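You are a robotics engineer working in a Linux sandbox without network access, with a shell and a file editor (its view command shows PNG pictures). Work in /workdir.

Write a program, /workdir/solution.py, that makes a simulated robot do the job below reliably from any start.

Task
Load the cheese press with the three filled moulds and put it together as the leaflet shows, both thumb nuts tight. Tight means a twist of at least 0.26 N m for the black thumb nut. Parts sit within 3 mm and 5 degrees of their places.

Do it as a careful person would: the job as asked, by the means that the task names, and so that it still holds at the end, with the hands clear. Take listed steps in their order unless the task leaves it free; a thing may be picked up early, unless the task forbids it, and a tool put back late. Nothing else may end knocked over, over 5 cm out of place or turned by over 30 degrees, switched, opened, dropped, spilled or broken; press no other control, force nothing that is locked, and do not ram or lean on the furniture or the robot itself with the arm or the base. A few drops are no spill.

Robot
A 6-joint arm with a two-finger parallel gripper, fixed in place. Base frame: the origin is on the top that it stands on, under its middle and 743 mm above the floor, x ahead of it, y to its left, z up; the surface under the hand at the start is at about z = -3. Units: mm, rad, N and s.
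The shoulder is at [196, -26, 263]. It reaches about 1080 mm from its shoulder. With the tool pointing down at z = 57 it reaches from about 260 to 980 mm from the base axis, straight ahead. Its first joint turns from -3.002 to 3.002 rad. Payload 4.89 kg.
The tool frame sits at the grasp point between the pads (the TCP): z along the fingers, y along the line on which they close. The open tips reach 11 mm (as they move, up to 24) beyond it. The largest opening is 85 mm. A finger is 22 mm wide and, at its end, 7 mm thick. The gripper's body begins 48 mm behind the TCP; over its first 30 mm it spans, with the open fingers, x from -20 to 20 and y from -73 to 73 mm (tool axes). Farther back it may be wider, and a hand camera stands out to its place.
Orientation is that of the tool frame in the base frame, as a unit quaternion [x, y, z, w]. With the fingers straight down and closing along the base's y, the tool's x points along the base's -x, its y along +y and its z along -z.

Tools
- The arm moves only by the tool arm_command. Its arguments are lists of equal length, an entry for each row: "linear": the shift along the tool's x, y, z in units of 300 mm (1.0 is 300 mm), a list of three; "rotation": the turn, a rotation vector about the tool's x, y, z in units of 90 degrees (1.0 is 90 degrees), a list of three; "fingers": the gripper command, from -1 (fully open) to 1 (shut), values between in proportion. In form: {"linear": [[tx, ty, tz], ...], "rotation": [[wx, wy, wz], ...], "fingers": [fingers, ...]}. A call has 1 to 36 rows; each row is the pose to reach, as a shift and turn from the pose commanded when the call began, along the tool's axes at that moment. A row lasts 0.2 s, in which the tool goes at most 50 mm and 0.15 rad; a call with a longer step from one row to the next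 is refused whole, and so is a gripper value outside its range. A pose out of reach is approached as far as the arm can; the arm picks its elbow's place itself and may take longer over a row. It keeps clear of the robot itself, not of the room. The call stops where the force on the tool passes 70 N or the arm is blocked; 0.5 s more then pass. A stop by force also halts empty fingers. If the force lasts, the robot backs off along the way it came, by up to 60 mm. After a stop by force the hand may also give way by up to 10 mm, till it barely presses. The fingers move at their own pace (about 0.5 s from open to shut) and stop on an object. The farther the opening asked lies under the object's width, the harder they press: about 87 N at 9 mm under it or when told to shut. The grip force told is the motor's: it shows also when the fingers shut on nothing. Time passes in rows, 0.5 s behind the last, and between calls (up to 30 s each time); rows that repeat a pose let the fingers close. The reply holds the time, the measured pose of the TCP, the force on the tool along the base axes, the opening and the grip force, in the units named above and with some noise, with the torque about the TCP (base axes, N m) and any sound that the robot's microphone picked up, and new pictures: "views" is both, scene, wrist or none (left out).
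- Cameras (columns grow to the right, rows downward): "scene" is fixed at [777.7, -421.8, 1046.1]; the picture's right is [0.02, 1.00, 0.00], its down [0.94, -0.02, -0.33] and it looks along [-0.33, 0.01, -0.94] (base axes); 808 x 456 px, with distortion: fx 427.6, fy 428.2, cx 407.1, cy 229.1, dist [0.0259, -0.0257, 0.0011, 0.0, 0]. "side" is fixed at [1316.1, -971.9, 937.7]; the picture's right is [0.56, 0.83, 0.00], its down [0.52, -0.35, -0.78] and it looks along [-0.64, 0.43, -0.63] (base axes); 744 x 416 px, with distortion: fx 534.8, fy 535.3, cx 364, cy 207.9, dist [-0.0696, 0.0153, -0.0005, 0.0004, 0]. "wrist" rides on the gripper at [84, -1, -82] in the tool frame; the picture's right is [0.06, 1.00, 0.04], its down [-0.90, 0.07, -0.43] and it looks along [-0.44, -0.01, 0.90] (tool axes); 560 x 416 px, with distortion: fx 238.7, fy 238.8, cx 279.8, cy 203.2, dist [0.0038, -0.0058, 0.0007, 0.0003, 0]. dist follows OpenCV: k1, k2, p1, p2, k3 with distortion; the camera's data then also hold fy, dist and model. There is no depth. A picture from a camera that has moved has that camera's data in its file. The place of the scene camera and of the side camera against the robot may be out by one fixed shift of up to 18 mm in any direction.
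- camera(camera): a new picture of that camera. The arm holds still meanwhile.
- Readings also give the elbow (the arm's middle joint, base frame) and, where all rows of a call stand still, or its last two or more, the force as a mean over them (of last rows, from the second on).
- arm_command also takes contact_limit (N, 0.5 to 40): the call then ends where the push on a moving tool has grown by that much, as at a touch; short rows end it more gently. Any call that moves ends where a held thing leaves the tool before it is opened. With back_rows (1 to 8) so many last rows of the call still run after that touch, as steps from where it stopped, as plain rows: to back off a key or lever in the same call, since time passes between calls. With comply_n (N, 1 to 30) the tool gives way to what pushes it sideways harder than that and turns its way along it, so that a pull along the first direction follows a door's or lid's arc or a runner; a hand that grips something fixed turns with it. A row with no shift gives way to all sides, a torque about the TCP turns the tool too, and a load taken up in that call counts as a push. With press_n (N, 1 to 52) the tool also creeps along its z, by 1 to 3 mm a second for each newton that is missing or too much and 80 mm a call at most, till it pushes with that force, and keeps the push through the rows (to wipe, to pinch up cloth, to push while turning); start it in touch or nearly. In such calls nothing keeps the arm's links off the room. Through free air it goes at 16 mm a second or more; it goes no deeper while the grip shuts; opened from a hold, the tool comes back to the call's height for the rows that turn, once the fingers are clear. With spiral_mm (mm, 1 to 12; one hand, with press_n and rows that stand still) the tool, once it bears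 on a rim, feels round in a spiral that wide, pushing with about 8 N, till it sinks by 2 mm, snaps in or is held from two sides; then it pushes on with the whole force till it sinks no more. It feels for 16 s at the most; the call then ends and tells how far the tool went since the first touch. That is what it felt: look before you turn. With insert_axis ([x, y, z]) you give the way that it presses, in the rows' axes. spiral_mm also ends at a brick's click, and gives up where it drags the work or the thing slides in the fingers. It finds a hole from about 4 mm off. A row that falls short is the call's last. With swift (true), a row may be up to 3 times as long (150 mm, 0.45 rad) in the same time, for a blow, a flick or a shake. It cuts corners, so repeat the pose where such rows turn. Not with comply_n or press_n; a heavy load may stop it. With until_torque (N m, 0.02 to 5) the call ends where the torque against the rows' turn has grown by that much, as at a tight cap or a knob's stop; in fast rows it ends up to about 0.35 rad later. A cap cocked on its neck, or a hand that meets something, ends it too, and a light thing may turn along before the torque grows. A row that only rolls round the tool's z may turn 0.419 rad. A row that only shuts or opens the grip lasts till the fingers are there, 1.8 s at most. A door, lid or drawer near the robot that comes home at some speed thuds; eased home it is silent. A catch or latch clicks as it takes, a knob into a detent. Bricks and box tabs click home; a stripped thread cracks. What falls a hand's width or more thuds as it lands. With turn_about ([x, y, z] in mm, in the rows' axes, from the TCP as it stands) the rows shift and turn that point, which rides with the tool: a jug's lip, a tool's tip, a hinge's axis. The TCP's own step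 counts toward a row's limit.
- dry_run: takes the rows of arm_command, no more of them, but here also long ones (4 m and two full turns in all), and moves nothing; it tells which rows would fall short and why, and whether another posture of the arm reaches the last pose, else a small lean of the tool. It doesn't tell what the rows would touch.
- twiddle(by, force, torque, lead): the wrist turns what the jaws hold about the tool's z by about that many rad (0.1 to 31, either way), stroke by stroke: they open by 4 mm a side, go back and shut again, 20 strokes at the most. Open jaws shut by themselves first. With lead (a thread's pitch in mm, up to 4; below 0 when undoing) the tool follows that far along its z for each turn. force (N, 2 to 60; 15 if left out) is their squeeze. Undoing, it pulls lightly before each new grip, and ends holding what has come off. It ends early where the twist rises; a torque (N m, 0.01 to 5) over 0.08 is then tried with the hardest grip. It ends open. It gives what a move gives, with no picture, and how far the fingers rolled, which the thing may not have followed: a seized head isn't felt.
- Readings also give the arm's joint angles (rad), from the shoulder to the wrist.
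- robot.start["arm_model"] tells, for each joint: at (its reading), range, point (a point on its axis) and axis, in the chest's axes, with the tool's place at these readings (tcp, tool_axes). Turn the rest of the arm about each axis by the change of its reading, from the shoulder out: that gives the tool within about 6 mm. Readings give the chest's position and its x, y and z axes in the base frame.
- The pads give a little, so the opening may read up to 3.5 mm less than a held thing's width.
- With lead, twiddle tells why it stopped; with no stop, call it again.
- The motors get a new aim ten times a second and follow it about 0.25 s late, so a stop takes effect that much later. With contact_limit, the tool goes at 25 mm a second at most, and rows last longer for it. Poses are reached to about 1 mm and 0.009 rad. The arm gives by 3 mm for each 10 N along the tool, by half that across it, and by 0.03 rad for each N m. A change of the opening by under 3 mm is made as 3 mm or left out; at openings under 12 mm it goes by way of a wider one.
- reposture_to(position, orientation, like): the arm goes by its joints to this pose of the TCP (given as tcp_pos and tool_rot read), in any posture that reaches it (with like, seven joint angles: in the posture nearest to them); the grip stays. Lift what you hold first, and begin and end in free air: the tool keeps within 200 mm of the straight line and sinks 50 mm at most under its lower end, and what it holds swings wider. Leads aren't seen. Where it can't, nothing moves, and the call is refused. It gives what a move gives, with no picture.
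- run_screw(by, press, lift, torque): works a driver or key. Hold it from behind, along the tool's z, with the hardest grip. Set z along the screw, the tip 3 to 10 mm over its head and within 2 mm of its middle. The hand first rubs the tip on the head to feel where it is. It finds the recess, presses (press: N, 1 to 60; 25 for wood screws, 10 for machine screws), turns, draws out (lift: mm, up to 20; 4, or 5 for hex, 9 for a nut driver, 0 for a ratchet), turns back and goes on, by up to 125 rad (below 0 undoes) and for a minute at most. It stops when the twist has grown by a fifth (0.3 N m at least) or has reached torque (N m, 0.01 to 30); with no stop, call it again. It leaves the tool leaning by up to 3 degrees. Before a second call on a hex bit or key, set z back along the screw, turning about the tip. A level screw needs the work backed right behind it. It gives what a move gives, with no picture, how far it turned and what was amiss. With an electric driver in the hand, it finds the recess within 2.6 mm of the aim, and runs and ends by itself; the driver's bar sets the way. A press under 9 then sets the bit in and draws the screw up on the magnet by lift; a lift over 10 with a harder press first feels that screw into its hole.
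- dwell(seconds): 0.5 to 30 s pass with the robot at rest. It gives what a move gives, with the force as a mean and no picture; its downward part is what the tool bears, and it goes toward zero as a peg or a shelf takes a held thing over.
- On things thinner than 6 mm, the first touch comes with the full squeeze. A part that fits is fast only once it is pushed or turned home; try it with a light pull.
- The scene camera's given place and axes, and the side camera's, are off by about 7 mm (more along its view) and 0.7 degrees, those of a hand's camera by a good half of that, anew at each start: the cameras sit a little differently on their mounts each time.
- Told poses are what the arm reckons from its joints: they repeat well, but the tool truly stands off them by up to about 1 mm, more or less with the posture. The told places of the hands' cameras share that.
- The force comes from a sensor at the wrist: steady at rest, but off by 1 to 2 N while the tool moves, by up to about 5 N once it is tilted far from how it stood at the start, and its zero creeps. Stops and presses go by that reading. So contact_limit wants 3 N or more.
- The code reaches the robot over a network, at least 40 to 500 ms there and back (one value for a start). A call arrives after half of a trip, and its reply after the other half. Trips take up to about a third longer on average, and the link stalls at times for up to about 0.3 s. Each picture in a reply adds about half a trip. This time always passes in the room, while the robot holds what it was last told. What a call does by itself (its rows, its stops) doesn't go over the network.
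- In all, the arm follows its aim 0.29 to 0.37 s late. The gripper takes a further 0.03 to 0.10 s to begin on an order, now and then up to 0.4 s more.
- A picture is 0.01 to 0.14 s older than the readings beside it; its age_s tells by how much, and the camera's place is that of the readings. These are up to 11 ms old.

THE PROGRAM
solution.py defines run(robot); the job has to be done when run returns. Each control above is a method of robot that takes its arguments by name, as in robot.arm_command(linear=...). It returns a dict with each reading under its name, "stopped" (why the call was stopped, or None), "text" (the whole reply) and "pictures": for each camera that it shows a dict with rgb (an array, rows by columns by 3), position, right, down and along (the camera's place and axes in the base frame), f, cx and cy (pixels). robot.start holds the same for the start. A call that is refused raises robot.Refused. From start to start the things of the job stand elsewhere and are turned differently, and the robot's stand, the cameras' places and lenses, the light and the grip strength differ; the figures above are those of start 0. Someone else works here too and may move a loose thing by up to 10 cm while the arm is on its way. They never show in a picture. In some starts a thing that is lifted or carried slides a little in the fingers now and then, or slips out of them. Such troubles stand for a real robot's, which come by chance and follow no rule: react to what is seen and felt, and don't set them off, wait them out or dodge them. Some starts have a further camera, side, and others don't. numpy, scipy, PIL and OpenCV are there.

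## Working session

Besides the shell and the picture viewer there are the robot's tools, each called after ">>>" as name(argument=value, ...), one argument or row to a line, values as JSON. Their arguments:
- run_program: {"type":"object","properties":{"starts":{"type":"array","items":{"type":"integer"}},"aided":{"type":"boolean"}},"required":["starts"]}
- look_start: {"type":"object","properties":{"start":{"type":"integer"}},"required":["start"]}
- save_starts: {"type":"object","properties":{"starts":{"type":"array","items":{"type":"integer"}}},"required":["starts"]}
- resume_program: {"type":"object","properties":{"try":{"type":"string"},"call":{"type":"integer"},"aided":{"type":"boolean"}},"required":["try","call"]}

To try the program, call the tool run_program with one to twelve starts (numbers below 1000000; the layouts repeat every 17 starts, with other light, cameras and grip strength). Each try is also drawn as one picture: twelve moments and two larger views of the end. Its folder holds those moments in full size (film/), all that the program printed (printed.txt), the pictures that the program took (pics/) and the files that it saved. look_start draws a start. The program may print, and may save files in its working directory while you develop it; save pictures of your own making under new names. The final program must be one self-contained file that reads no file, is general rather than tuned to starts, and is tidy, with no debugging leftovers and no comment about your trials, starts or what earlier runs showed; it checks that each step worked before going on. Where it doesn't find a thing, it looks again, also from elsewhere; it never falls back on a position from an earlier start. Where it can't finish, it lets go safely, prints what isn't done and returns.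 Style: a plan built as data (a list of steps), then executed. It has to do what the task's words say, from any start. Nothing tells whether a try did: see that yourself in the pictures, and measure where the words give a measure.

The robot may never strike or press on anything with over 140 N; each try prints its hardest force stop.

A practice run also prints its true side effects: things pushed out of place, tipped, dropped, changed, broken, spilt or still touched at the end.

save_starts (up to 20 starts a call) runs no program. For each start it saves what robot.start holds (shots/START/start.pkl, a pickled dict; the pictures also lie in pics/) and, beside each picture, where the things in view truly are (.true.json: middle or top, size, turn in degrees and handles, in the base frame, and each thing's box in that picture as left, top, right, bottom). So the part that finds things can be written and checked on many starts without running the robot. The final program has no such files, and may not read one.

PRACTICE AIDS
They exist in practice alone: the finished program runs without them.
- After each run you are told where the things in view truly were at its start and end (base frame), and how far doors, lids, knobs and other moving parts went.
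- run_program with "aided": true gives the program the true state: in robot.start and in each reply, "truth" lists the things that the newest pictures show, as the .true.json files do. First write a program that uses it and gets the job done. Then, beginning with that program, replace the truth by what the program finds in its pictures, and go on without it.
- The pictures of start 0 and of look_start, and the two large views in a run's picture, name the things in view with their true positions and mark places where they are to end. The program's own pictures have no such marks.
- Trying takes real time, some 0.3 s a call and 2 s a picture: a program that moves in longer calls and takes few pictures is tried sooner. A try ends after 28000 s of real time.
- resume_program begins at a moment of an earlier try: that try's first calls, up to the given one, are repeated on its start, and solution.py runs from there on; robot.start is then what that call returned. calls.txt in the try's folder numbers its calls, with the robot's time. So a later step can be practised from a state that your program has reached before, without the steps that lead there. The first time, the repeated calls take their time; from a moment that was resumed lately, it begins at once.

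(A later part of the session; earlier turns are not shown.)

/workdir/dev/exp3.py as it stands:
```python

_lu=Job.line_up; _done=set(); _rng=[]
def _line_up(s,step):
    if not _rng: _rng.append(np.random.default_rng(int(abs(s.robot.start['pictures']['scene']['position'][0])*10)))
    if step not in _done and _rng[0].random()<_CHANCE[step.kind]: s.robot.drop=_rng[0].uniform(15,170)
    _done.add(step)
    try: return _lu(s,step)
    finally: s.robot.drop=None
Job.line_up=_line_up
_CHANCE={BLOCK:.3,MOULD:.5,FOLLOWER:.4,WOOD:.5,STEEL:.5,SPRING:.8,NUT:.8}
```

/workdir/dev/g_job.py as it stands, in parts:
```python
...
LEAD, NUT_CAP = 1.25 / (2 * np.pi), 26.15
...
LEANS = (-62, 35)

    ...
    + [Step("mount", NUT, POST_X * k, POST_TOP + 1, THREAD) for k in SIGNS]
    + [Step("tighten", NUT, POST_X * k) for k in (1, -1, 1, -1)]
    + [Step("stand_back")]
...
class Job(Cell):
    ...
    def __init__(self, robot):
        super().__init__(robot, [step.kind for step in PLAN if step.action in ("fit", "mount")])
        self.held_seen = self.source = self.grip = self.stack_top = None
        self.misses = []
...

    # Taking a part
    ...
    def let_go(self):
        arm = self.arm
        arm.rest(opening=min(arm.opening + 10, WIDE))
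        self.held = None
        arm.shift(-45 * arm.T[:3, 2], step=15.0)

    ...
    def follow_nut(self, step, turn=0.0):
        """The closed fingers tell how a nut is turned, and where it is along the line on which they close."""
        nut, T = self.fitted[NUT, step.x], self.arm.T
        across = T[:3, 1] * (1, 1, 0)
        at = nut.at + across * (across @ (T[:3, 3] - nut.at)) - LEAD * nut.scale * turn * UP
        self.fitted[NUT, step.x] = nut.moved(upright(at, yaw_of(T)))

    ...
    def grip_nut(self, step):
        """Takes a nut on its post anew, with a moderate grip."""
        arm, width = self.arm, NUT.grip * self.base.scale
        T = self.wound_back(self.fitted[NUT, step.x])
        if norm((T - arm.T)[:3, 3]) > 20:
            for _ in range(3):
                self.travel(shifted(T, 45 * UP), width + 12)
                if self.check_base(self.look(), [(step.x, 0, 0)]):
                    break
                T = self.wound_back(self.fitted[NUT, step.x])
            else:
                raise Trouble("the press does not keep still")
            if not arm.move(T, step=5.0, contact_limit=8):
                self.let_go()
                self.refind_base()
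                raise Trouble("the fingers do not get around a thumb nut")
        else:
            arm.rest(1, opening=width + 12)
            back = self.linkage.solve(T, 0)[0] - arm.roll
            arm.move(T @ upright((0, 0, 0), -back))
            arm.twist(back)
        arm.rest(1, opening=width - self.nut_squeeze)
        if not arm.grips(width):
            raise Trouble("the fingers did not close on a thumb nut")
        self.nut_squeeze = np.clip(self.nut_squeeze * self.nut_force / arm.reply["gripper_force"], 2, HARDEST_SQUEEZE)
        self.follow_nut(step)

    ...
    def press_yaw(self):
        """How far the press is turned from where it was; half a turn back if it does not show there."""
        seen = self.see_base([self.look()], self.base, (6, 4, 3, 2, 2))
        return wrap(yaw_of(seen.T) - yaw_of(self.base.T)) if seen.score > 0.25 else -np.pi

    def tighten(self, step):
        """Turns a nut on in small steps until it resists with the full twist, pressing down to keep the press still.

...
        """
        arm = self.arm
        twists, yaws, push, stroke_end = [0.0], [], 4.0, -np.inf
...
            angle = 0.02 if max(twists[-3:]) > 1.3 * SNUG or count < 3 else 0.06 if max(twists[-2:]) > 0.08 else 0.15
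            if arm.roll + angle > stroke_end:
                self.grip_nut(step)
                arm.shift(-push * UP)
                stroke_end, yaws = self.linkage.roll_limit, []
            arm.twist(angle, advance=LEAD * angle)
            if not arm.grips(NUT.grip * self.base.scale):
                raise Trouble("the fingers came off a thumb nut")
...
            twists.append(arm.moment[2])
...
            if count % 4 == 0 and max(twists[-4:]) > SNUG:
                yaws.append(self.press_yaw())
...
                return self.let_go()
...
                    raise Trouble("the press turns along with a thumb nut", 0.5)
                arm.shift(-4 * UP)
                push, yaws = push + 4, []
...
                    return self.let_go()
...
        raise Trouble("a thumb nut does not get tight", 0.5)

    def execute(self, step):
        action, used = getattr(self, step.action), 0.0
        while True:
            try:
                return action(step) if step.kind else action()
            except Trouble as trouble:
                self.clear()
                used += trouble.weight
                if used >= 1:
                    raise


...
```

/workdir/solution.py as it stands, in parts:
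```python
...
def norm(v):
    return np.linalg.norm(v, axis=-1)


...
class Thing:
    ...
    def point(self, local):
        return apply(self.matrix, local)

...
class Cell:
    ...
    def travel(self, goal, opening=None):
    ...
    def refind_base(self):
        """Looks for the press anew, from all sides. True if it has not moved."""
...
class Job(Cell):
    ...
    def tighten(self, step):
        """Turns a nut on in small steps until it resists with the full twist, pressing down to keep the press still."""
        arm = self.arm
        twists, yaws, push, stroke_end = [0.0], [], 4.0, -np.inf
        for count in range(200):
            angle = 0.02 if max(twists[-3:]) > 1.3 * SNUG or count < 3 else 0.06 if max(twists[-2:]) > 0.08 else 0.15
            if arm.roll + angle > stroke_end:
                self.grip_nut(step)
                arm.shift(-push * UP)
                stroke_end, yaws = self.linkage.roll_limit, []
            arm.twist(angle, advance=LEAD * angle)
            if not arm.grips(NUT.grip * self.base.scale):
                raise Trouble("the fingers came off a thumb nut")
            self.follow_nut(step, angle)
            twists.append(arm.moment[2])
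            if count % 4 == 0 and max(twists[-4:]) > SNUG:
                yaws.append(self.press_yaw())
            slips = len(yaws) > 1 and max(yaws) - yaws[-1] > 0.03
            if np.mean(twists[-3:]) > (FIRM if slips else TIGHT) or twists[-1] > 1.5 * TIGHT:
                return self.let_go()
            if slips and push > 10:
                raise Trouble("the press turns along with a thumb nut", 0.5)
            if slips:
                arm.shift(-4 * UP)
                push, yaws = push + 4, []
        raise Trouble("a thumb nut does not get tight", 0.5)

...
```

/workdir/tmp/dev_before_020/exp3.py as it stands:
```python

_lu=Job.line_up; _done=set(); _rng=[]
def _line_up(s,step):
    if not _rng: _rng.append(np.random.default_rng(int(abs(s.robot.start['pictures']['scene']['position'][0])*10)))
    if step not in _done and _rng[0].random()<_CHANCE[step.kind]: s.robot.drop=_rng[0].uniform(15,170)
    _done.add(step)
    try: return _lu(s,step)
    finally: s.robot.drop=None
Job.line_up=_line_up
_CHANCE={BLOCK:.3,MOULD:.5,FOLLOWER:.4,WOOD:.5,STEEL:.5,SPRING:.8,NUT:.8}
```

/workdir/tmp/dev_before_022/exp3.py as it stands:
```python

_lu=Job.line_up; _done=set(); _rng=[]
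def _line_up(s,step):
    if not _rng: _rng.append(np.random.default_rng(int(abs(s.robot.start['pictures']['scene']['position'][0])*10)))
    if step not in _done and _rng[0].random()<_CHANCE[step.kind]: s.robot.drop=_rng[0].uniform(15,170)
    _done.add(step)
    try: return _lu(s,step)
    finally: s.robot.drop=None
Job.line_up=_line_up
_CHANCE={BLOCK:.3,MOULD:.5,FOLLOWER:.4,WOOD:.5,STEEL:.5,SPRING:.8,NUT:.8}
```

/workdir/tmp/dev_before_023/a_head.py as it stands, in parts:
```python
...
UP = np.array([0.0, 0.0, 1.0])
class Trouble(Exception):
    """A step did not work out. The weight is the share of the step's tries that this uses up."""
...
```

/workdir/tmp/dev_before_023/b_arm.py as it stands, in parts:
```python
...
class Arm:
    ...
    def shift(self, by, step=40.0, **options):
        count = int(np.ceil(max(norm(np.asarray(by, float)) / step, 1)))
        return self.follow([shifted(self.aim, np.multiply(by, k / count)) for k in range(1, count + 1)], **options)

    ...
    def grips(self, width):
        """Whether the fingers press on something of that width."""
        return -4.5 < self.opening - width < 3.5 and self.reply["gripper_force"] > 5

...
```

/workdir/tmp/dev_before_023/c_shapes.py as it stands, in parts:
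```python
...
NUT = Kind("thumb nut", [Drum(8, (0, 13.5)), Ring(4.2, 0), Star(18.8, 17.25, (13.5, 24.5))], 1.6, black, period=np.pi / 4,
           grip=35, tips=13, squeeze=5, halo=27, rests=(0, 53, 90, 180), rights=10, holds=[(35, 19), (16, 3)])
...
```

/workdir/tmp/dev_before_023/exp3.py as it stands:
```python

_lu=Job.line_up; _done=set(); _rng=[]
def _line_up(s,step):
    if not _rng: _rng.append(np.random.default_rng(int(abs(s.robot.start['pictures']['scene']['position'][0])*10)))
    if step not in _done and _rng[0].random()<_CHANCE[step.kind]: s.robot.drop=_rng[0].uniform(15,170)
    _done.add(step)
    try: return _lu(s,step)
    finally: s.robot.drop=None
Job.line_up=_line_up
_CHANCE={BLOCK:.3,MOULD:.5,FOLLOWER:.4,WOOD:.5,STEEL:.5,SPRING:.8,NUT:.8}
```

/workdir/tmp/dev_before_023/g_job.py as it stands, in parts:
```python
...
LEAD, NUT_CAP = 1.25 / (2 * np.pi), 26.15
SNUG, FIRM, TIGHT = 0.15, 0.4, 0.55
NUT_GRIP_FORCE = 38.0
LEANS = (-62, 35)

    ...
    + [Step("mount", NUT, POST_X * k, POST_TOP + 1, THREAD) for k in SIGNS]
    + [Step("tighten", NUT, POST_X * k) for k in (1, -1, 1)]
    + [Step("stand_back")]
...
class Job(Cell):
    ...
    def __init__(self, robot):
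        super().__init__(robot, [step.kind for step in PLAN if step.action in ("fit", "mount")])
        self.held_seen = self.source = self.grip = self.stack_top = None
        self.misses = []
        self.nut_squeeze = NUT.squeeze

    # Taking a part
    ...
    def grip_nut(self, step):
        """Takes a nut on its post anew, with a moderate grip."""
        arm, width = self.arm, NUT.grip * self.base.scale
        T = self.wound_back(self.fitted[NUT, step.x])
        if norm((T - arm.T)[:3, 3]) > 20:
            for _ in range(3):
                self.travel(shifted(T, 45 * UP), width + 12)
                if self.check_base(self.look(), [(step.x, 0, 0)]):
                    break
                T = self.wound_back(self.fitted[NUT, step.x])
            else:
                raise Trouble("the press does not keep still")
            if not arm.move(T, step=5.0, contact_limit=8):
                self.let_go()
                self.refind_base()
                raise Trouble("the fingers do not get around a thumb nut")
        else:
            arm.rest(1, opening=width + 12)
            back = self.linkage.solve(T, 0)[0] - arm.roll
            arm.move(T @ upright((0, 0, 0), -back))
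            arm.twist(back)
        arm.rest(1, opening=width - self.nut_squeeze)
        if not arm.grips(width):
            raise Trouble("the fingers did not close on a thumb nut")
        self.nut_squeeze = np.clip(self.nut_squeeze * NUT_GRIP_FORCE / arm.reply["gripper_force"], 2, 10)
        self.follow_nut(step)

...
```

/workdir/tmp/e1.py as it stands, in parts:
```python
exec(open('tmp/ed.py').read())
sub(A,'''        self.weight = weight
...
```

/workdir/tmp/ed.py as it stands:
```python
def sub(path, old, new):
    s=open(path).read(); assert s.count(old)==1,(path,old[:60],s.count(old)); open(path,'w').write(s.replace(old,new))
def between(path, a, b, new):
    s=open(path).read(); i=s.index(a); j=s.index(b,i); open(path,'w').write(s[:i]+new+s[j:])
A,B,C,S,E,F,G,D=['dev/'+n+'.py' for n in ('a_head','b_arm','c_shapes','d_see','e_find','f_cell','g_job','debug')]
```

```bash
cd /workdir && cp -r dev tmp/dev_before_023 && python3 - <<'E'
exec(open('tmp/ed.py').read())
s=open(G).read()
a=s.index('    def tighten(self, step):'); b=s.index('    def execute(self, step):')
new='''    def tighten(self, step):
        """Turns a nut on in small steps until it resists with the full twist, pressing down to keep the press still.

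        Less twist will do, though more than the task asks, where the press turns along or the fingers slip round the nut.
        """
        arm = self.arm
        twists, yaws, push, stroke_end = [0.0], [], 4.0, -np.inf
        peak = turn_since_peak = 0.0
        for count in range(450):
            angle = 0.02 if max(twists[-3:]) > 1.3 * SNUG or count < 3 else 0.06 if max(twists[-2:]) > 0.08 else 0.15
            if arm.roll + angle > stroke_end:
                self.grip_nut(step)
                arm.shift(-push * UP)
                stroke_end, yaws = self.linkage.roll_limit, []
            arm.twist(angle, advance=LEAD * angle)
            if not arm.grips(NUT.grip * self.base.scale):
                raise Trouble("the fingers came off a thumb nut")
            self.follow_nut(step, angle if turn_since_peak < 1 or peak < SNUG else 0)
            twists.append(arm.moment[2])
            twist = np.mean(twists[-3:])
            if count % 4 == 0 and max(twists[-4:]) > SNUG:
                yaws.append(self.press_yaw())
            press_turns = len(yaws) > 1 and max(yaws) - yaws[-1] > 0.03
            if twist > (FIRM if press_turns else FULL) or twists[-1] > 1.5 * FULL:
                return self.let_go()
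            if press_turns:
                if push > 10:
                    raise Trouble("the press turns along with a thumb nut", 0.5)
                arm.shift(-4 * UP)
                push, yaws = push + 4, []
            peak, turn_since_peak = (twist, 0.0) if twist > peak + 0.02 else (peak, turn_since_peak + angle)
            if turn_since_peak > 1.8 and peak > SNUG:
                if peak > (FIRM if self.nut_squeeze < HARDEST_SQUEEZE else 1.1 * TIGHT):
                    return self.let_go()
                self.nut_force *= 1.3
                self.nut_squeeze = min(1.3 * self.nut_squeeze, HARDEST_SQUEEZE)
                stroke_end, turn_since_peak = -np.inf, 0.0
        raise Trouble("a thumb nut does not get tight", 0.5)

'''
s=s[:a]+new+s[b:]
s=s.replace('''SNUG, FIRM, TIGHT = 0.15, 0.4, 0.55
NUT_GRIP_FORCE = 38.0
''','''SNUG, TIGHT, FIRM, FULL = 0.15, 0.26, 0.4, 0.55
HARDEST_SQUEEZE = 10.0
''')
s=s.replace("self.nut_squeeze = NUT.squeeze\n","self.nut_squeeze, self.nut_force = NUT.squeeze, 38.0\n")
s=s.replace('self.nut_squeeze * NUT_GRIP_FORCE / arm.reply["gripper_force"], 2, 10)','self.nut_squeeze * self.nut_force / arm.reply["gripper_force"], 2, HARDEST_SQUEEZE)')
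s=s.replace('for k in (1, -1, 1)]','for k in (1, -1, 1, -1)]')
open(G,'w').write(s)
E
grep -n "TIGHT\|NUT_GRIP" dev/*.py; grep -n "STEP tighten" -A12 runs/022_start33/dbg.txt | head -16 | cut -c1-170
```

```text
dev/g_job.py:8:SNUG, TIGHT, FIRM, FULL = 0.15, 0.26, 0.4, 0.55
dev/g_job.py:608:                if peak > (FIRM if self.nut_squeeze < HARDEST_SQUEEZE else 1.1 * TIGHT):
732:[566 1102s] === STEP tighten thumb nut 122.0 real 1589
733-[567 1111s]    . 36  [540.8, -247.0, 236.0] roll -2.449 F [-0.9, 0.5, 1.1] M [-0.07, -0.11, -0.05] o 48.8 0.1  
734-[568 1112s]    . 3  [540.8, -247.0, 235.9] roll -2.724 F [-0.9, 0.0, 0.4] M [-0.01, -0.13, -0.06] o 48.8 0.0  
735-[570 1114s]    . 6  [529.9, -443.3, 246.4] roll -2.485 F [0.0, 1.1, 0.8] M [-0.17, 0.03, -0.06] o 85.2 0.1  
736-[572 1118s]    . 13  [464.0, -369.6, 246.9] roll -0.934 F [0.0, 0.2, -0.7] M [-0.04, 0.01, -0.06] o 85.2 0.0  
737-[574 1121s]    . 13  [537.9, -302.7, 246.6] roll 0.817 F [-1.4, 0.3, 1.1] M [-0.05, -0.18, -0.05] o 85.2 0.0  
738-[576 1125s]    . 13  [603.9, -376.3, 246.8] roll 2.384 F [-0.5, 0.5, 0.7] M [-0.1, -0.05, -0.05] o 85.2 0.0  
739-[577 1125s] refind check_base True d [-0.27  0.02 -0.  ] r [ 0.   0.  -0.1] sc 0.65
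740-[577 1125s]   base True d [-0.27  0.04 -0.  ] r [ 0.    0.   -0.11] sc 0.65 [0.65, 0.65]
741-[578 1136s]    . 36 {'contact_limit': 8} [543.5, -253.5, 194.0] roll -2.463 F [-0.6, -0.7, 0.5] M [0.09, -0.07, -0.04] o 85.2 0.1  
742-[579 1137s]    . 3 {'contact_limit': 8} [541.0, -246.6, 191.1] roll -2.726 F [-0.7, 0.8, 1.2] M [-0.12, -0.09, -0.05] o 85.2 0.0  
743-[580 1138s]    . 1  [540.8, -246.7, 191.1] roll -2.724 F [-0.6, 0.3, 1.0] M [-0.06, -0.08, -0.04] o 36.9 35.5  
744-[581 1140s]    . 1  [540.8, -246.7, 191.1] roll -2.726 F [-2.6, 2.2, 10.6] M [-0.02, 0.01, -0.03] o 36.9 35.8  
--
933:[768 1301s] === STEP tighten thumb nut -122.0 real 2343
934-[769 1308s]    . 30  [526.7, -500.4, 237.8] roll -2.628 F [0.0, 0.2, 0.5] M [-0.02, 0.02, -0.05] o 46.8 0.1  
```

```bash
cd /workdir && cat dev/f_cell.py
```

```text
# ------------------------------------------------------------------------------- the work place

LIES_AT = {BLOCK: 7, MOULD: 3, FOLLOWER: 3, WOOD: 18, SPRING: 4, STEEL: 18, NUT: 4}
WIDE = 85.0
HIGH = 330.0


class Cell:
    """What is known of the table, and ways across it that touch nothing."""

    def __init__(self, robot, wanted):
        self.robot = robot
        self.arm = Arm(robot)
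        self.linkage = self.arm.linkage
        self.wanted = wanted
        self.mounts = []
        self.mount_error = np.eye(4)
        self.scene_error, self.cast = np.zeros(3), np.zeros(2)
        self.base = self.leaflet = self.held = self.plate = self.stray = None
        self.loose, self.free_spots, self.fitted = [], [], {}

    # Pictures

    def look(self):
        view = View(self.robot.camera(camera="wrist")["pictures"]["wrist"], self.arm.opening)
        self.mounts.append(inverse(self.arm.T) @ view.told)
        mount = np.mean(self.mounts, 0)
        view.tool = view.told @ inverse(pose(mount[:3, 3], turn_of(mount)))
        view.T = view.told @ self.mount_error
        view.cast = self.cast
        return view

    def overview(self):
        view = View(self.robot.camera(camera="scene")["pictures"]["scene"])
        view.T = shifted(view.told, self.scene_error)
        view.cast = view.colour_cast(self.base.at if self.base else view.middle())
        return view

    def missing(self, kind):
        return self.wanted.count(kind) - sum(thing.kind is kind for thing in self.fitted.values())

    def fixtures(self):
        return [thing for thing in (self.base, self.leaflet, *self.fitted.values()) if thing]

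    def is_loose(self, thing):
        taken = any(other.kind is thing.kind and norm((other.at - thing.at)[:2]) < 12 for other in self.fitted.values())
        return not taken and 230 < norm((thing.at - self.linkage.origin)[:2]) < 1130

    def is_odd(self, thing):
        """Whether a part lies otherwise than upright on the table, the tray or the board."""
        return tilt_of(thing.T) > 0.07 or abs(thing.at[2] - self.base.at[2] - LIES_AT[thing.kind]) > 10

    def all_of(self, kind):
        return [thing for thing in self.loose if thing.kind is kind]

    def renew(self, kind, things):
        self.loose = [thing for thing in self.loose if thing.kind is not kind] + things[:self.missing(kind)]

    def bare_spots(self, view):
        """Flat spots between the things on the table: no edge shows near them."""
        points = grid(self.base.at, 520, 4)
        flat, size = points.reshape(-1, 3), points.shape[:2]
        slopes = np.dstack(np.gradient(np.log(view.sample(view.project(points)) + 25), axis=(0, 1)))
        hidden = np.any([thing.hides(view.T[:3, 3], flat) for thing in self.fixtures() + [self.arm]], 0) | ~view.shows(flat)
        room = 4 * ndimage.distance_transform_edt((norm(slopes) < 0.07) & ~hidden.reshape(size))
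        corners = np.vstack([self.obstacles(but=self.leaflet)] + [thing.at for thing in self.fixtures()])
        outside = np.c_[flat[:, :2], np.ones(len(flat))] @ ConvexHull(corners[:, :2]).equations.T
        room[(outside.max(1) > 10).reshape(size) | (norm((points - self.linkage.origin)[..., :2]) < 330)] = 0
        spots = []
        while room.max() > 38 and len(spots) < 25:
            spots.append(flat[room.argmax()])
            room[norm(points - spots[-1]) < 45] = 0
        return spots

    def survey(self, view):
        """Notes roughly where the loose parts are."""
        for kind, level in LIES_AT.items():
            found = search(view, kind, self.base.scale, self.base.at + level * UP, 480 if kind.long else 680,
                           self.missing(kind) + 2, self.fixtures()[1:] + [self.arm])
            self.renew(kind, [thing for thing in found if self.is_loose(thing) and thing.score > 0.2])

    def scan(self, view, around, radius):
        """Brings the upright parts around a point up to date from a picture of the hand's camera."""
        odd = [thing for thing in self.loose if self.is_odd(thing)]
        for kind, level in LIES_AT.items():
            old = self.all_of(kind)
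            if len(old) >= self.missing(kind) and all(norm(thing.at - around) > radius + 130 for thing in old):
                continue
            middle = np.r_[around[:2], self.base.at[2] + level]
            found = []
            for guess in search(view, kind, self.base.scale, middle, radius, self.missing(kind) + 1, self.fixtures()[1:] + odd):
                if guess.score > 0.35:
                    thing = refine(guess, [view], depth=4, tilt=0.02 * kind.long, reaches=(4, 3, 2, 2))
                    thing.score = np.sqrt(thing.score * guess.score)
                    if thing.score > 0.52 and self.is_loose(thing):
                        found.append(thing)
            found.sort(key=lambda thing: -thing.score)
            unseen = [thing for thing in old
                      if thing not in odd and all(norm(thing.at - new.at) > 25 for new in found)
                      and (norm(thing.at - middle) > radius - 20 or not self.in_view(thing, view))]
            self.renew(kind, [thing for thing in old if thing in odd] + found + unseen)

    def in_view(self, thing, view):
        points = thing.point(thing.kind.skin[::5])
        return view.shows(points, 12).mean() > 0.9 and unit(view.T[:3, 3] - thing.at)[2] > 0.8

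    def inspect(self, guess):
        """Measures a part that may lie in any way, from all sides. None if it is not there."""
        views = self.view_round(guess.middle + 60 * guess.kind.long * UP)
        if len(views) < 2:
            return None
        others = [thing for thing in self.fixtures() + self.loose if thing is not guess]
        thing = (measure_long if guess.kind.long else measure_round)(guess, views, others, self.base.at[2])
        return thing if thing.score > (0.66 if guess.kind is MOULD else 0.45 if guess.kind.long else 0.36) else None

    def suspects(self, kind, spot, turn):
        """What looks like a part of the kind, seen from over a spot."""
        yaw = np.arctan2(*(self.linkage.origin - spot)[1::-1]) + turn
        stand = self.reachable(self.raised(hand(spot * (1, 1, 0) + 50 * heading(yaw), yaw), HIGH))
        blind = self.fixtures()[1:] + self.loose
        found = []
        for view in self.view_from([stand]):
            for level in (4, 30, 75, 120, 155):
                around, radius = (spot, 240) if level < 50 else (self.base.at, 150)
                around = np.r_[around[:2], self.base.at[2] + level]
                if norm((around - spot)[:2]) < 300:
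                    found += (search_long if kind.long else search_fallen)(view, kind, self.base.scale, around, radius, 3, blind)
        return found

    def hunt(self, kind):
        """Looks all over the table for a part that may lie in any way, beginning where it was lost."""
        start, self.stray = self.base.at if self.stray is None else self.stray, None
        spots = [spot for spot in grid(self.base.at, 600, 300).reshape(-1, 3)
                 if norm(spot - self.base.at) < 700 and 350 < norm((spot - self.linkage.origin)[:2]) < 1150]
        stands = [(start, 1.5), (start, -1.5)] + [(spot, 0) for spot in sorted(spots, key=lambda spot: norm(spot - start))]
        guesses, ruled_out = [], []

        def is_new(thing):
            return self.is_loose(thing) and all(norm(thing.middle - other.middle) > 18 for other in self.all_of(kind))

        for stand in stands:
            guesses += self.suspects(kind, *stand)
            least, tries = (0.15, 6) if stand is stands[-1] else (0.33, 2)
            for _ in range(tries):
                guess = best_of(guess for guess in guesses if guess.score > least and is_new(guess)
                                and all(norm(guess.middle - spot) > 25 for spot in ruled_out))
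                if guess:
                    ruled_out.append(guess.middle)
                    thing = self.inspect(guess)
                    if thing and is_new(thing):
                        self.renew(kind, [thing] + self.all_of(kind))
                        return

    # Room

    def obstacles(self, but=None):
        things = [thing for thing in self.fixtures() + self.loose if thing is not but]
        return np.vstack([np.zeros((0, 3))] + [thing.point(thing.kind.skin) for thing in things])

    def gaps(self, T, opening, points):
        """The room left around the fingers and around the rest of the hand."""
        local = apply(inverse(T), points)
        local = local[np.all(np.abs(local - (25, 0, -60)) < (110, 105, 120), 1)]
        gaps = []
        for box in hand_boxes(opening):
            gaps.append(box.distance(local).min(initial=30.0))
            if len(gaps) > 4:
                lowest = T[2, 3] + np.minimum(box.low * T[2, :3], box.high * T[2, :3]).sum()
                gaps.append(lowest - self.base.at[2] - 15)
        return min(gaps[:4]), min(gaps[4:])

    def arm_cost(self, T, points):
        """A price for the links coming near things; infinite out of reach."""
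        state = self.linkage.solve(T, 4)
        if state is None or abs(state[0]) > self.linkage.roll_limit + 0.04:
            return np.inf
        lowest = min(min(a[2], b[2]) - radius for a, b, radius in state[1][2:])
        points = points[points[:, 2] > min(lowest - 15, self.base.at[2] + 100)]
        gaps = [line_distance(points, a, b).min(initial=500.0) - radius for a, b, radius in state[1]]
        return 1.2 * max(0, 3 - gaps[0]) + 0.3 * max(0, 15 - min(*gaps[1:], lowest - self.base.at[2] - 20)) ** 2

    def route_cost(self, stops, opening, points):
        poses = [self.arm.T]
        for stop in stops:
            leg = self.linkage.line(poses[-1], stop, 25.0)
            if leg is None:
                return np.inf
            poses += leg
        cost = 0.3 * len(poses)
        for T in poses[1:]:
            near = points[(norm(points - T[:3, 3]) < 230) & (points[:, 2] > T[2, 3] - 110)]
            gap = min(self.gaps(T, opening, near))
            if self.held:
                held = self.held.moved(T @ self.held.T)
                gap = min(gap, held.kind.bounds.distance(held.local(near)).min(initial=30.0))
            cost += 0.3 * max(0, 20 - gap) ** 2 + 1000 * (gap < -2) + 0.3 * self.arm_cost(T, points)
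        return cost

    def raised(self, T, height):
        """The pose lifted to a height, and drawn toward the robot as far as it has to be."""
        T = shifted(T, max(height - T[2, 3], 0) * UP)
        inward = unit((self.linkage.origin - T[:3, 3]) * (1, 1, 0))
        return next((U for U in (shifted(T, k * inward) for k in range(0, 250, 5)) if self.linkage.solve(U, 6)), T)

    def travel(self, goal, opening=None):
        points = self.obstacles()
        opening = None if self.held else opening
        width = max(self.arm.opening, opening or 0)
        routes = [[goal]] + [[self.raised(self.arm.T, height), self.raised(goal, height), goal]
                             for height in self.base.at[2] + np.array([130, 175, 220, 255, 290, 350])]
        costs = [self.route_cost(route, width, points) for route in routes]
        if min(costs) == np.inf:
            raise OutOfReach("there is no way to a pose")
        if not self.arm.move(*routes[np.argmin(costs)], opening=opening, step=30.0 if self.held else 45.0):
            reason = self.arm.reply["stopped"]
            raise Trouble(f"the arm was stopped on its way ({reason})") if reason else OutOfReach("the arm fell short of a pose")
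        if norm((goal - self.arm.aim)[:3, 3]) > 1.5:
            self.arm.move(goal)

    def reachable(self, T):
        """The pose, or the nearest one turned about the vertical that the last joint allows."""
        turned = (upright(T[:3, 3], turn) @ pose(-T[:3, 3]) @ T for turn in (0, 0.15, -0.15, 0.3, -0.3))
        return next((U for U in turned if self.linkage.reaches(U)), None)

    def view_from(self, poses):
        """Pictures from the poses, in the order that turns the hand least."""
        views = []
        for T in sorted((T for T in poses if T is not None), key=lambda T: self.linkage.solve(T)[0], reverse=self.arm.roll > 0):
            with contextlib.suppress(OutOfReach):
                self.travel(T, WIDE)
                views.append(self.look())
        return views

    def view_round(self, at):
        """Pictures of a spot from four sides, from as close as there is room."""
        points, poses = self.obstacles(), []
        for yaw in np.arctan2(*(at - self.linkage.origin)[1::-1]) + np.radians([35, 125, 215, 305]):
            options = (self.raised(hand(at + (20 + height / 7) * heading(yaw) + height * UP, yaw), 0) for height in range(70, 320, 30))
            poses.append(next((T for T in options if self.linkage.reaches(T) and min(self.gaps(T, WIDE, points)) > 20
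                               and self.arm_cost(T, points) < 40), None))
        return self.view_from(poses)

    # The press

    def spot_base(self, view, around, radius):
        scales = [self.base.scale] if self.base else (0.93, 1.0, 1.07)
        found = [thing for scale in scales for thing in search(view, BASE, scale, around, radius)]
        return max((thing for thing in found if thing.score > 0.25), key=lambda thing: thing.score, default=None)

    def view_press(self, stands):
        """Pictures from poses (x, y, z, yaw, lean) in the frame of the base."""
        return self.view_from([self.reachable(self.base.T @ hand(stand[:3], *np.radians(stand[3:]))) for stand in stands])

    def calibrate(self, views, reaches):
        """Fits the base's pose, the parts' scale and the error of the camera's mount to the views."""
        base, error = self.base, self.mount_error

        def trial(x):
            T = base.T @ upright(x[:3], x[3])
            if self.plate is not None:
                T[2, 3] = self.plate - PLATE * (base.scale + x[4])
            return Thing(BASE, T, base.scale + x[4]), error @ pose(x[5:8], x[8:])

        def place(x, view):
            thing, mount = trial(x)
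            return inverse(view.told @ mount) @ thing.matrix

        fit = Fit(BASE, views, place, (10, 10, 10, 0.1, 0.05, 4, 4, 4, 0.008, 0.008, 0.008), reaches)
        self.base, self.mount_error = trial(fit.x)
        for view in views:
            view.T = view.told @ self.mount_error
        return min(refine(self.base, [view], 0.01, 0.01, 1e-4, reaches=(2,)).score for view in views)

    def sight_press(self):
        """A first idea of where the base stands."""
        self.base = self.plate = None
        stands = [self.arm.T] + [hand(self.linkage.origin * (1, 1, 0) + 620 * heading(angle), angle + np.pi)
                                 for angle in np.radians([10, -30, -70, 45])]
        for T in stands:
            self.arm.move(self.raised(self.arm.T, HIGH), self.raised(T, HIGH), opening=WIDE)
            for take in (self.overview, self.look):
                view = take()
                self.base = self.spot_base(view, view.middle(), 500)
                if self.base:
                    return
        raise Trouble("the press base is not to be seen")

    def find_press(self):
        self.sight_press()
        self.arm.move(self.raised(hand(self.base.at, np.arctan2(*-self.base.at[1::-1])), HIGH))
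        first = self.look()
        first.cast = self.cast = first.colour_cast(self.base.at)
        guess, self.base = self.base, None
        self.base = self.spot_base(first, guess.at, 150)
        if not self.base:
            raise Trouble("the press base is not where it seemed to be")
        views = self.view_press([(70, 0, 235, 0, -18), (0, 30, 235, 90, 12), (-70, 0, 235, 180, -18), (0, -30, 235, 270, 12)])
        if self.calibrate(views, (12, 10, 8, 6, 4, 3, 2, 2)) < 0.4:
            raise Trouble("the pictures of the press base do not agree")
        self.leaflet = find_leaflet(views + [first], self.base)
        views += self.view_press([(55, 0, 185, 0, -12), (0, -10, 95, 90, 0), (-55, 0, 185, 180, -12), (0, 10, 95, 270, 0)])
        self.calibrate(views, (4, 3, 2))
        self.feel_plate()
        if self.calibrate(views, (4, 3, 2, 2, 2)) < 0.4:
            raise Trouble("the pictures of the press base do not agree")

    def feel_top(self, at):
        """Touches a spot on the press from above, and gives its true height."""
        stands = [self.reachable(hand(at + 42 * UP, yaw_of(self.base.T) + sign * np.pi / 2)) for sign in SIGNS]
        stands, points = [T for T in stands if T is not None], self.obstacles()
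        if not stands:
            raise OutOfReach("a spot on the press is out of reach")
        self.travel(min(stands, key=lambda T: abs(self.linkage.solve(T)[0] - self.arm.roll) - self.gaps(T, 14, points)[1]), 14)
        if self.arm.shift(-33 * UP, step=1.0, contact_limit=4):
            raise Trouble("the fingers did not meet the press")
        height = self.arm.T[2, 3] - finger_reach(self.arm.opening)
        self.arm.shift(25 * UP)
        return height

    def feel_plate(self):
        """Touches the base, which tells how far the camera sits from the finger tips."""
        self.plate = self.feel_top(self.base.point(PLATE * UP))
        rise = (self.plate - self.base.point(PLATE * UP)[2]) * UP
        camera = self.arm.T @ self.mounts[0]
        self.mount_error = pose(rise @ camera[:3, :3]) @ self.mount_error

    def move_base(self, T):
        turn = yaw_of(T) - yaw_of(self.base.T)
        self.base = self.base.moved(upright(T[:3, 3], yaw_of(T)))
        for (kind, x), thing in self.fitted.items():
            at = np.r_[self.base.point((x, 0, 0))[:2], thing.at[2]]
            self.fitted[kind, x] = thing.moved(upright(at, yaw_of(thing.T) + turn))

    def see_base(self, views, guess, reaches):
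        held = [self.held.moved(view.tool @ self.held.T) for view in views if self.held]
        return refine(guess, views, 6, 0.01, 0.05, reaches=reaches, others=list(self.fitted.values()) + held)

    def refind_base(self):
        """Looks for the press anew, from all sides. True if it has not moved."""
        views = self.view_press([(*70 * heading(np.radians(yaw))[:2], 250, yaw, 0) for yaw in (0, 90, 180, 270)])
        guesses = [self.base] + [thing for view in views for thing in search(view, BASE, self.base.scale, self.base.at, 150)]
        seen = best_of(self.see_base(views, guess, (8, 6, 4, 3, 2, 2)) for guess in guesses if views)
        if not seen or seen.score < 0.3:
            raise Trouble("the press is not to be found any more")
        old = yaw_of(self.base.T)
        seen = seen.moved(upright(seen.at, old + wrap(yaw_of(seen.T) - old, np.pi)))
        still = norm(seen.point(POSTS) - self.base.point(POSTS)).max() < 0.8
        if not still:
            self.move_base(seen.T)
        return still

    def check_base(self, view, spots):
        """Follows a shift of the press. True if the spots on it are where they were thought to be."""
        seen = self.see_base([view], self.base, (3, 2, 2))
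        wider = self.see_base([view], self.base, (9, 6, 4, 3, 2, 2))
        seen = wider if wider.score > seen.score + 0.05 else seen
        return (seen.score > 0.3 and norm(seen.point(spots) - self.base.point(spots)).max() < 2.2) or self.refind_base()

    def stand_back(self):
        """Takes the arm to where it covers least of the table for the fixed camera."""
        eye = np.array(self.robot.start["pictures"]["scene"]["position"])
        table = grid(self.base.at, 480, 40).reshape(-1, 3)
        out = (self.base.at - self.linkage.origin)[:2]
        table = table[(norm(table - self.base.at) < 480) & ((table - self.base.at)[:, :2] @ unit(out) > -250)]
        points, options = self.obstacles(), []
        for angle in np.arctan2(out[1], out[0]) + np.radians(np.arange(-30, 61, 15)):
            T = hand(self.linkage.origin * (1, 1, 0) + 400 * heading(angle) + HIGH * UP, angle + np.pi)
            options.append((100 * self.arm.hides(eye, table, T).mean() + self.arm_cost(T, points), T))
        self.travel(min(options, key=lambda option: option[0])[1], WIDE)

    def find_parts(self):
        self.stand_back()
        view = self.overview()
        seen = self.spot_base(view, self.base.at, 60)
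        if seen:
            self.scene_error += self.base.at - seen.at
            view.T = shifted(view.told, self.scene_error)
        self.leaflet = self.leaflet or find_leaflet([view], self.base)
        self.survey(view)
        self.free_spots = self.bare_spots(view)
```

```bash
cd /workdir && python3 - <<'E'
exec(open('tmp/ed.py').read())
sub(G,"self.follow_nut(step, angle if turn_since_peak < 1 or peak < SNUG else 0)","self.follow_nut(step, angle)")
sub(F,'''        return (seen.score > 0.3 and norm(seen.point(spots) - self.base.point(spots)).max() < 2.2) or self.refind_base()
''','''        if seen.score > 0.3 and norm(seen.point(spots) - self.base.point(spots)).max() < 2.2:
            return True
        stand, opening = self.arm.aim, self.arm.opening
        still = self.refind_base()
        if still:
            self.travel(stand, opening)
        return still
''')
E
sed -i 's/^_CHANCE=.*/_CHANCE={BLOCK:.25,MOULD:.15,FOLLOWER:.15,WOOD:.3,STEEL:.3,SPRING:.2,NUT:.2}/' dev/exp3.py
./build.sh && cat dev/exp3.py >> solution.py && python3 -c "import ast;ast.parse(open('solution.py').read())"; cat tmp/story.py; python3 tmp/story.py runs/021_* runs/022_* | cut -c1-220 | head -70
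```

```text
import sys,re
for run in sys.argv[1:]:
    print('==',run,end=''); last=None; step=''
    for l in open(run+'/dbg.txt'):
        m=re.match(r'\[(\d+) (\d+)s\] (.*)',l)
        if not m: continue
        n,t=m[1],m[3]; o=None
        if 'STEP' in t: step=f"\n [{n}] "+t[9:].split(' real')[0]+':'
        elif 'INJECTED: the' in t and 'TROUBLE' not in t: o='DROP'
        elif 'left the tool' in t and 'TROUBLE' not in t: o='SLIP'
        elif t.startswith('suspects'): o='s'
        elif t.startswith('inspect'):
            k=re.search(r'-> .*tilt (\S+) sc (\S+)',t); o='i'+t.split()[1][0]+(f"({float(k[1]):.0f},{k[2]})" if k else '-')
        elif t.startswith('set_down'): o='set'+re.search(r'tilt (\d+)',t)[1]
        elif 'SLIDE' in t: o='slide'
        elif t.startswith('refind'): o='refind'+('=' if ' True ' in t else '!')
        elif t.startswith('toppled'): o='toppled'
        elif t.startswith('thread False'): o='nothread'
        elif t.startswith('lowered') and abs(float(t.split()[1]))>2.5: o='low'+t.split()[1]
        elif t.startswith('TROUBLE'):
            msg=' '.join(t.split()[3:])
            if (n,msg)!=last and 'left the tool' not in msg: o=f'<{n} {msg[4:50]}>'
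            last=(n,msg)
        elif t.startswith('real'): o='\n '+t; step=''
        if o: print(step+' '+o,end=''); step=''
    print()
== runs/021_start31
 [190] fit spring -122.0: low-3.2
 [389] tighten thumb nut -122.0: refind!
 [469] tighten thumb nut 122.0: refind!
 [503] tighten thumb nut -122.0: refind!
 [523] tighten thumb nut 122.0: refind! 
 real 1690 cpu 80
== runs/021_start33
 [65] fit mould -68.0: ic- s ih(0,0.96)
 [213] fit spring -122.0: slide
 [356] mount thumb nut 122.0: low3.3 refind= refind! refind= refind= <493 umb nut does not run down its post> s ih(1,0.60) ia(1,0.60) refind= refind= <576 umb nut does not run down its post> 
 real 1704 cpu 116
== runs/021_start34
 [66] fit mould -68.0: low22.3 low22.4 low22.4 low22.3 low22.3 low22.4 refind= low22.0 low22.4 low22.2 low22.3 low22.1 low22.2 low22.3 low22.2 low22.4 low22.4 low22.2 low22.4 refind= low25.0 low24.6 low24.5 low24.7 low24
 [306] fit spring -122.0: low-3.5
 [351] fit steel bar 0.0: ic(5,0.56)
 [384] mount thumb nut -122.0: low2.6
 [445] mount thumb nut 122.0: low2.8
 [517] tighten thumb nut -122.0: refind!
 [561] tighten thumb nut 122.0: refind!
 [584] tighten thumb nut -122.0: refind!
 [623] tighten thumb nut 122.0: refind! 
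 real 1830 cpu 99
== runs/021_start35
 [258] mount thumb nut -122.0: low3.0
 [334] mount thumb nut 122.0: low2.8
 [536] tighten thumb nut -122.0: refind! 
 real 1657 cpu 60
== runs/021_start37
 [45] fit mould 0.0: slide low3.4
 [69] fit mould -68.0: slide low3.8
 [93] fit mould 68.0: slide
 [197] fit spring -122.0: low-2.7
 [332] mount thumb nut 122.0: <413 umb nut does not run down its post> s ih(0,0.68) ia(0,0.68) <483 umb nut does not run down its post> 
 real 1407 cpu 77
== runs/021_start42
 [25] fit drip block 0.0: SLIP <38 drip block has left the fingers> s ih(0,0.88) slide
 [114] fit mould 68.0: low7.9 low8.1 low8.1 low7.8 low7.8 low8.1 refind= low7.8 low7.7 low7.7 low7.7 low14.2 low7.7 low7.7 low7.7 low7.7 low7.6 low16.4 low14.3 refind= slide low3.2
 [339] fit steel bar 0.0: SLIP <352 steel bar has left the fingers> s ih- ih- s ih(174,0.71) ia(174,0.69) <391 arm fell short of a pose> ia(173,0.70) <402 arm fell short of a pose> ia(174,0.70) <413 arm fell short of a p
 real 1135 cpu 147
== runs/021_start47
 [25] fit drip block 0.0: low4.3 refind= slide
 [223] fit spring -122.0: ic(1,0.76)
 [299] mount thumb nut -122.0: nothread <323 thumb nut sticks on its way in> s ih(1,0.67) ia(1,0.66)
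 [393] mount thumb nut 122.0: low4.5 <474 umb nut does not run down its post> s ih(0,0.59) ia(1,0.65) <544 umb nut does not run down its post> 
 real 1565 cpu 102
== runs/021_start49
 [25] fit drip block 0.0: ic(10,0.83)
 [174] fit wooden bar 0.0: low63.7
 [222] fit spring 122.0: refind=
 [253] fit steel bar 0.0: low15.5 low16.4 low15.8 low15.8 low17.5
 [291] mount thumb nut -122.0: nothread
 [358] mount thumb nut 122.0: <440 umb nut does not run down its post> s ih(0,0.67) ia(0,0.67) <505 umb nut does not run down its post> 
 real 1528 cpu 88
== runs/022_start31
 [212] fit spring 122.0: <218 spring has moved> <220 spring has moved> 
 real 2006 cpu 76
== runs/022_start33
 [25] fit drip block 0.0: slide
 [88] fit mould 68.0: slide
 [193] fit spring -122.0: SLIP s ih(1,0.79) ih(0,0.80)
 [249] fit spring 122.0: SLIP <262 spring has left the fingers> s ih(0,0.79)
 [320] mount thumb nut -122.0: slide
 [388] mount thumb nut 122.0: SLIP s ih(178,0.68) ia(179,0.67) set88 ia(17,0.49) set0 s ih(89,0.54) ia(89,0.52) set0 low3.0
 [566] tighten thumb nut 122.0: refind= 
 real 2747 cpu 166
== runs/022_start34
 [66] fit mould -68.0: low7.5
 [193] fit spring -122.0: low-2.7
 [238] fit steel bar 0.0: low3.5
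```

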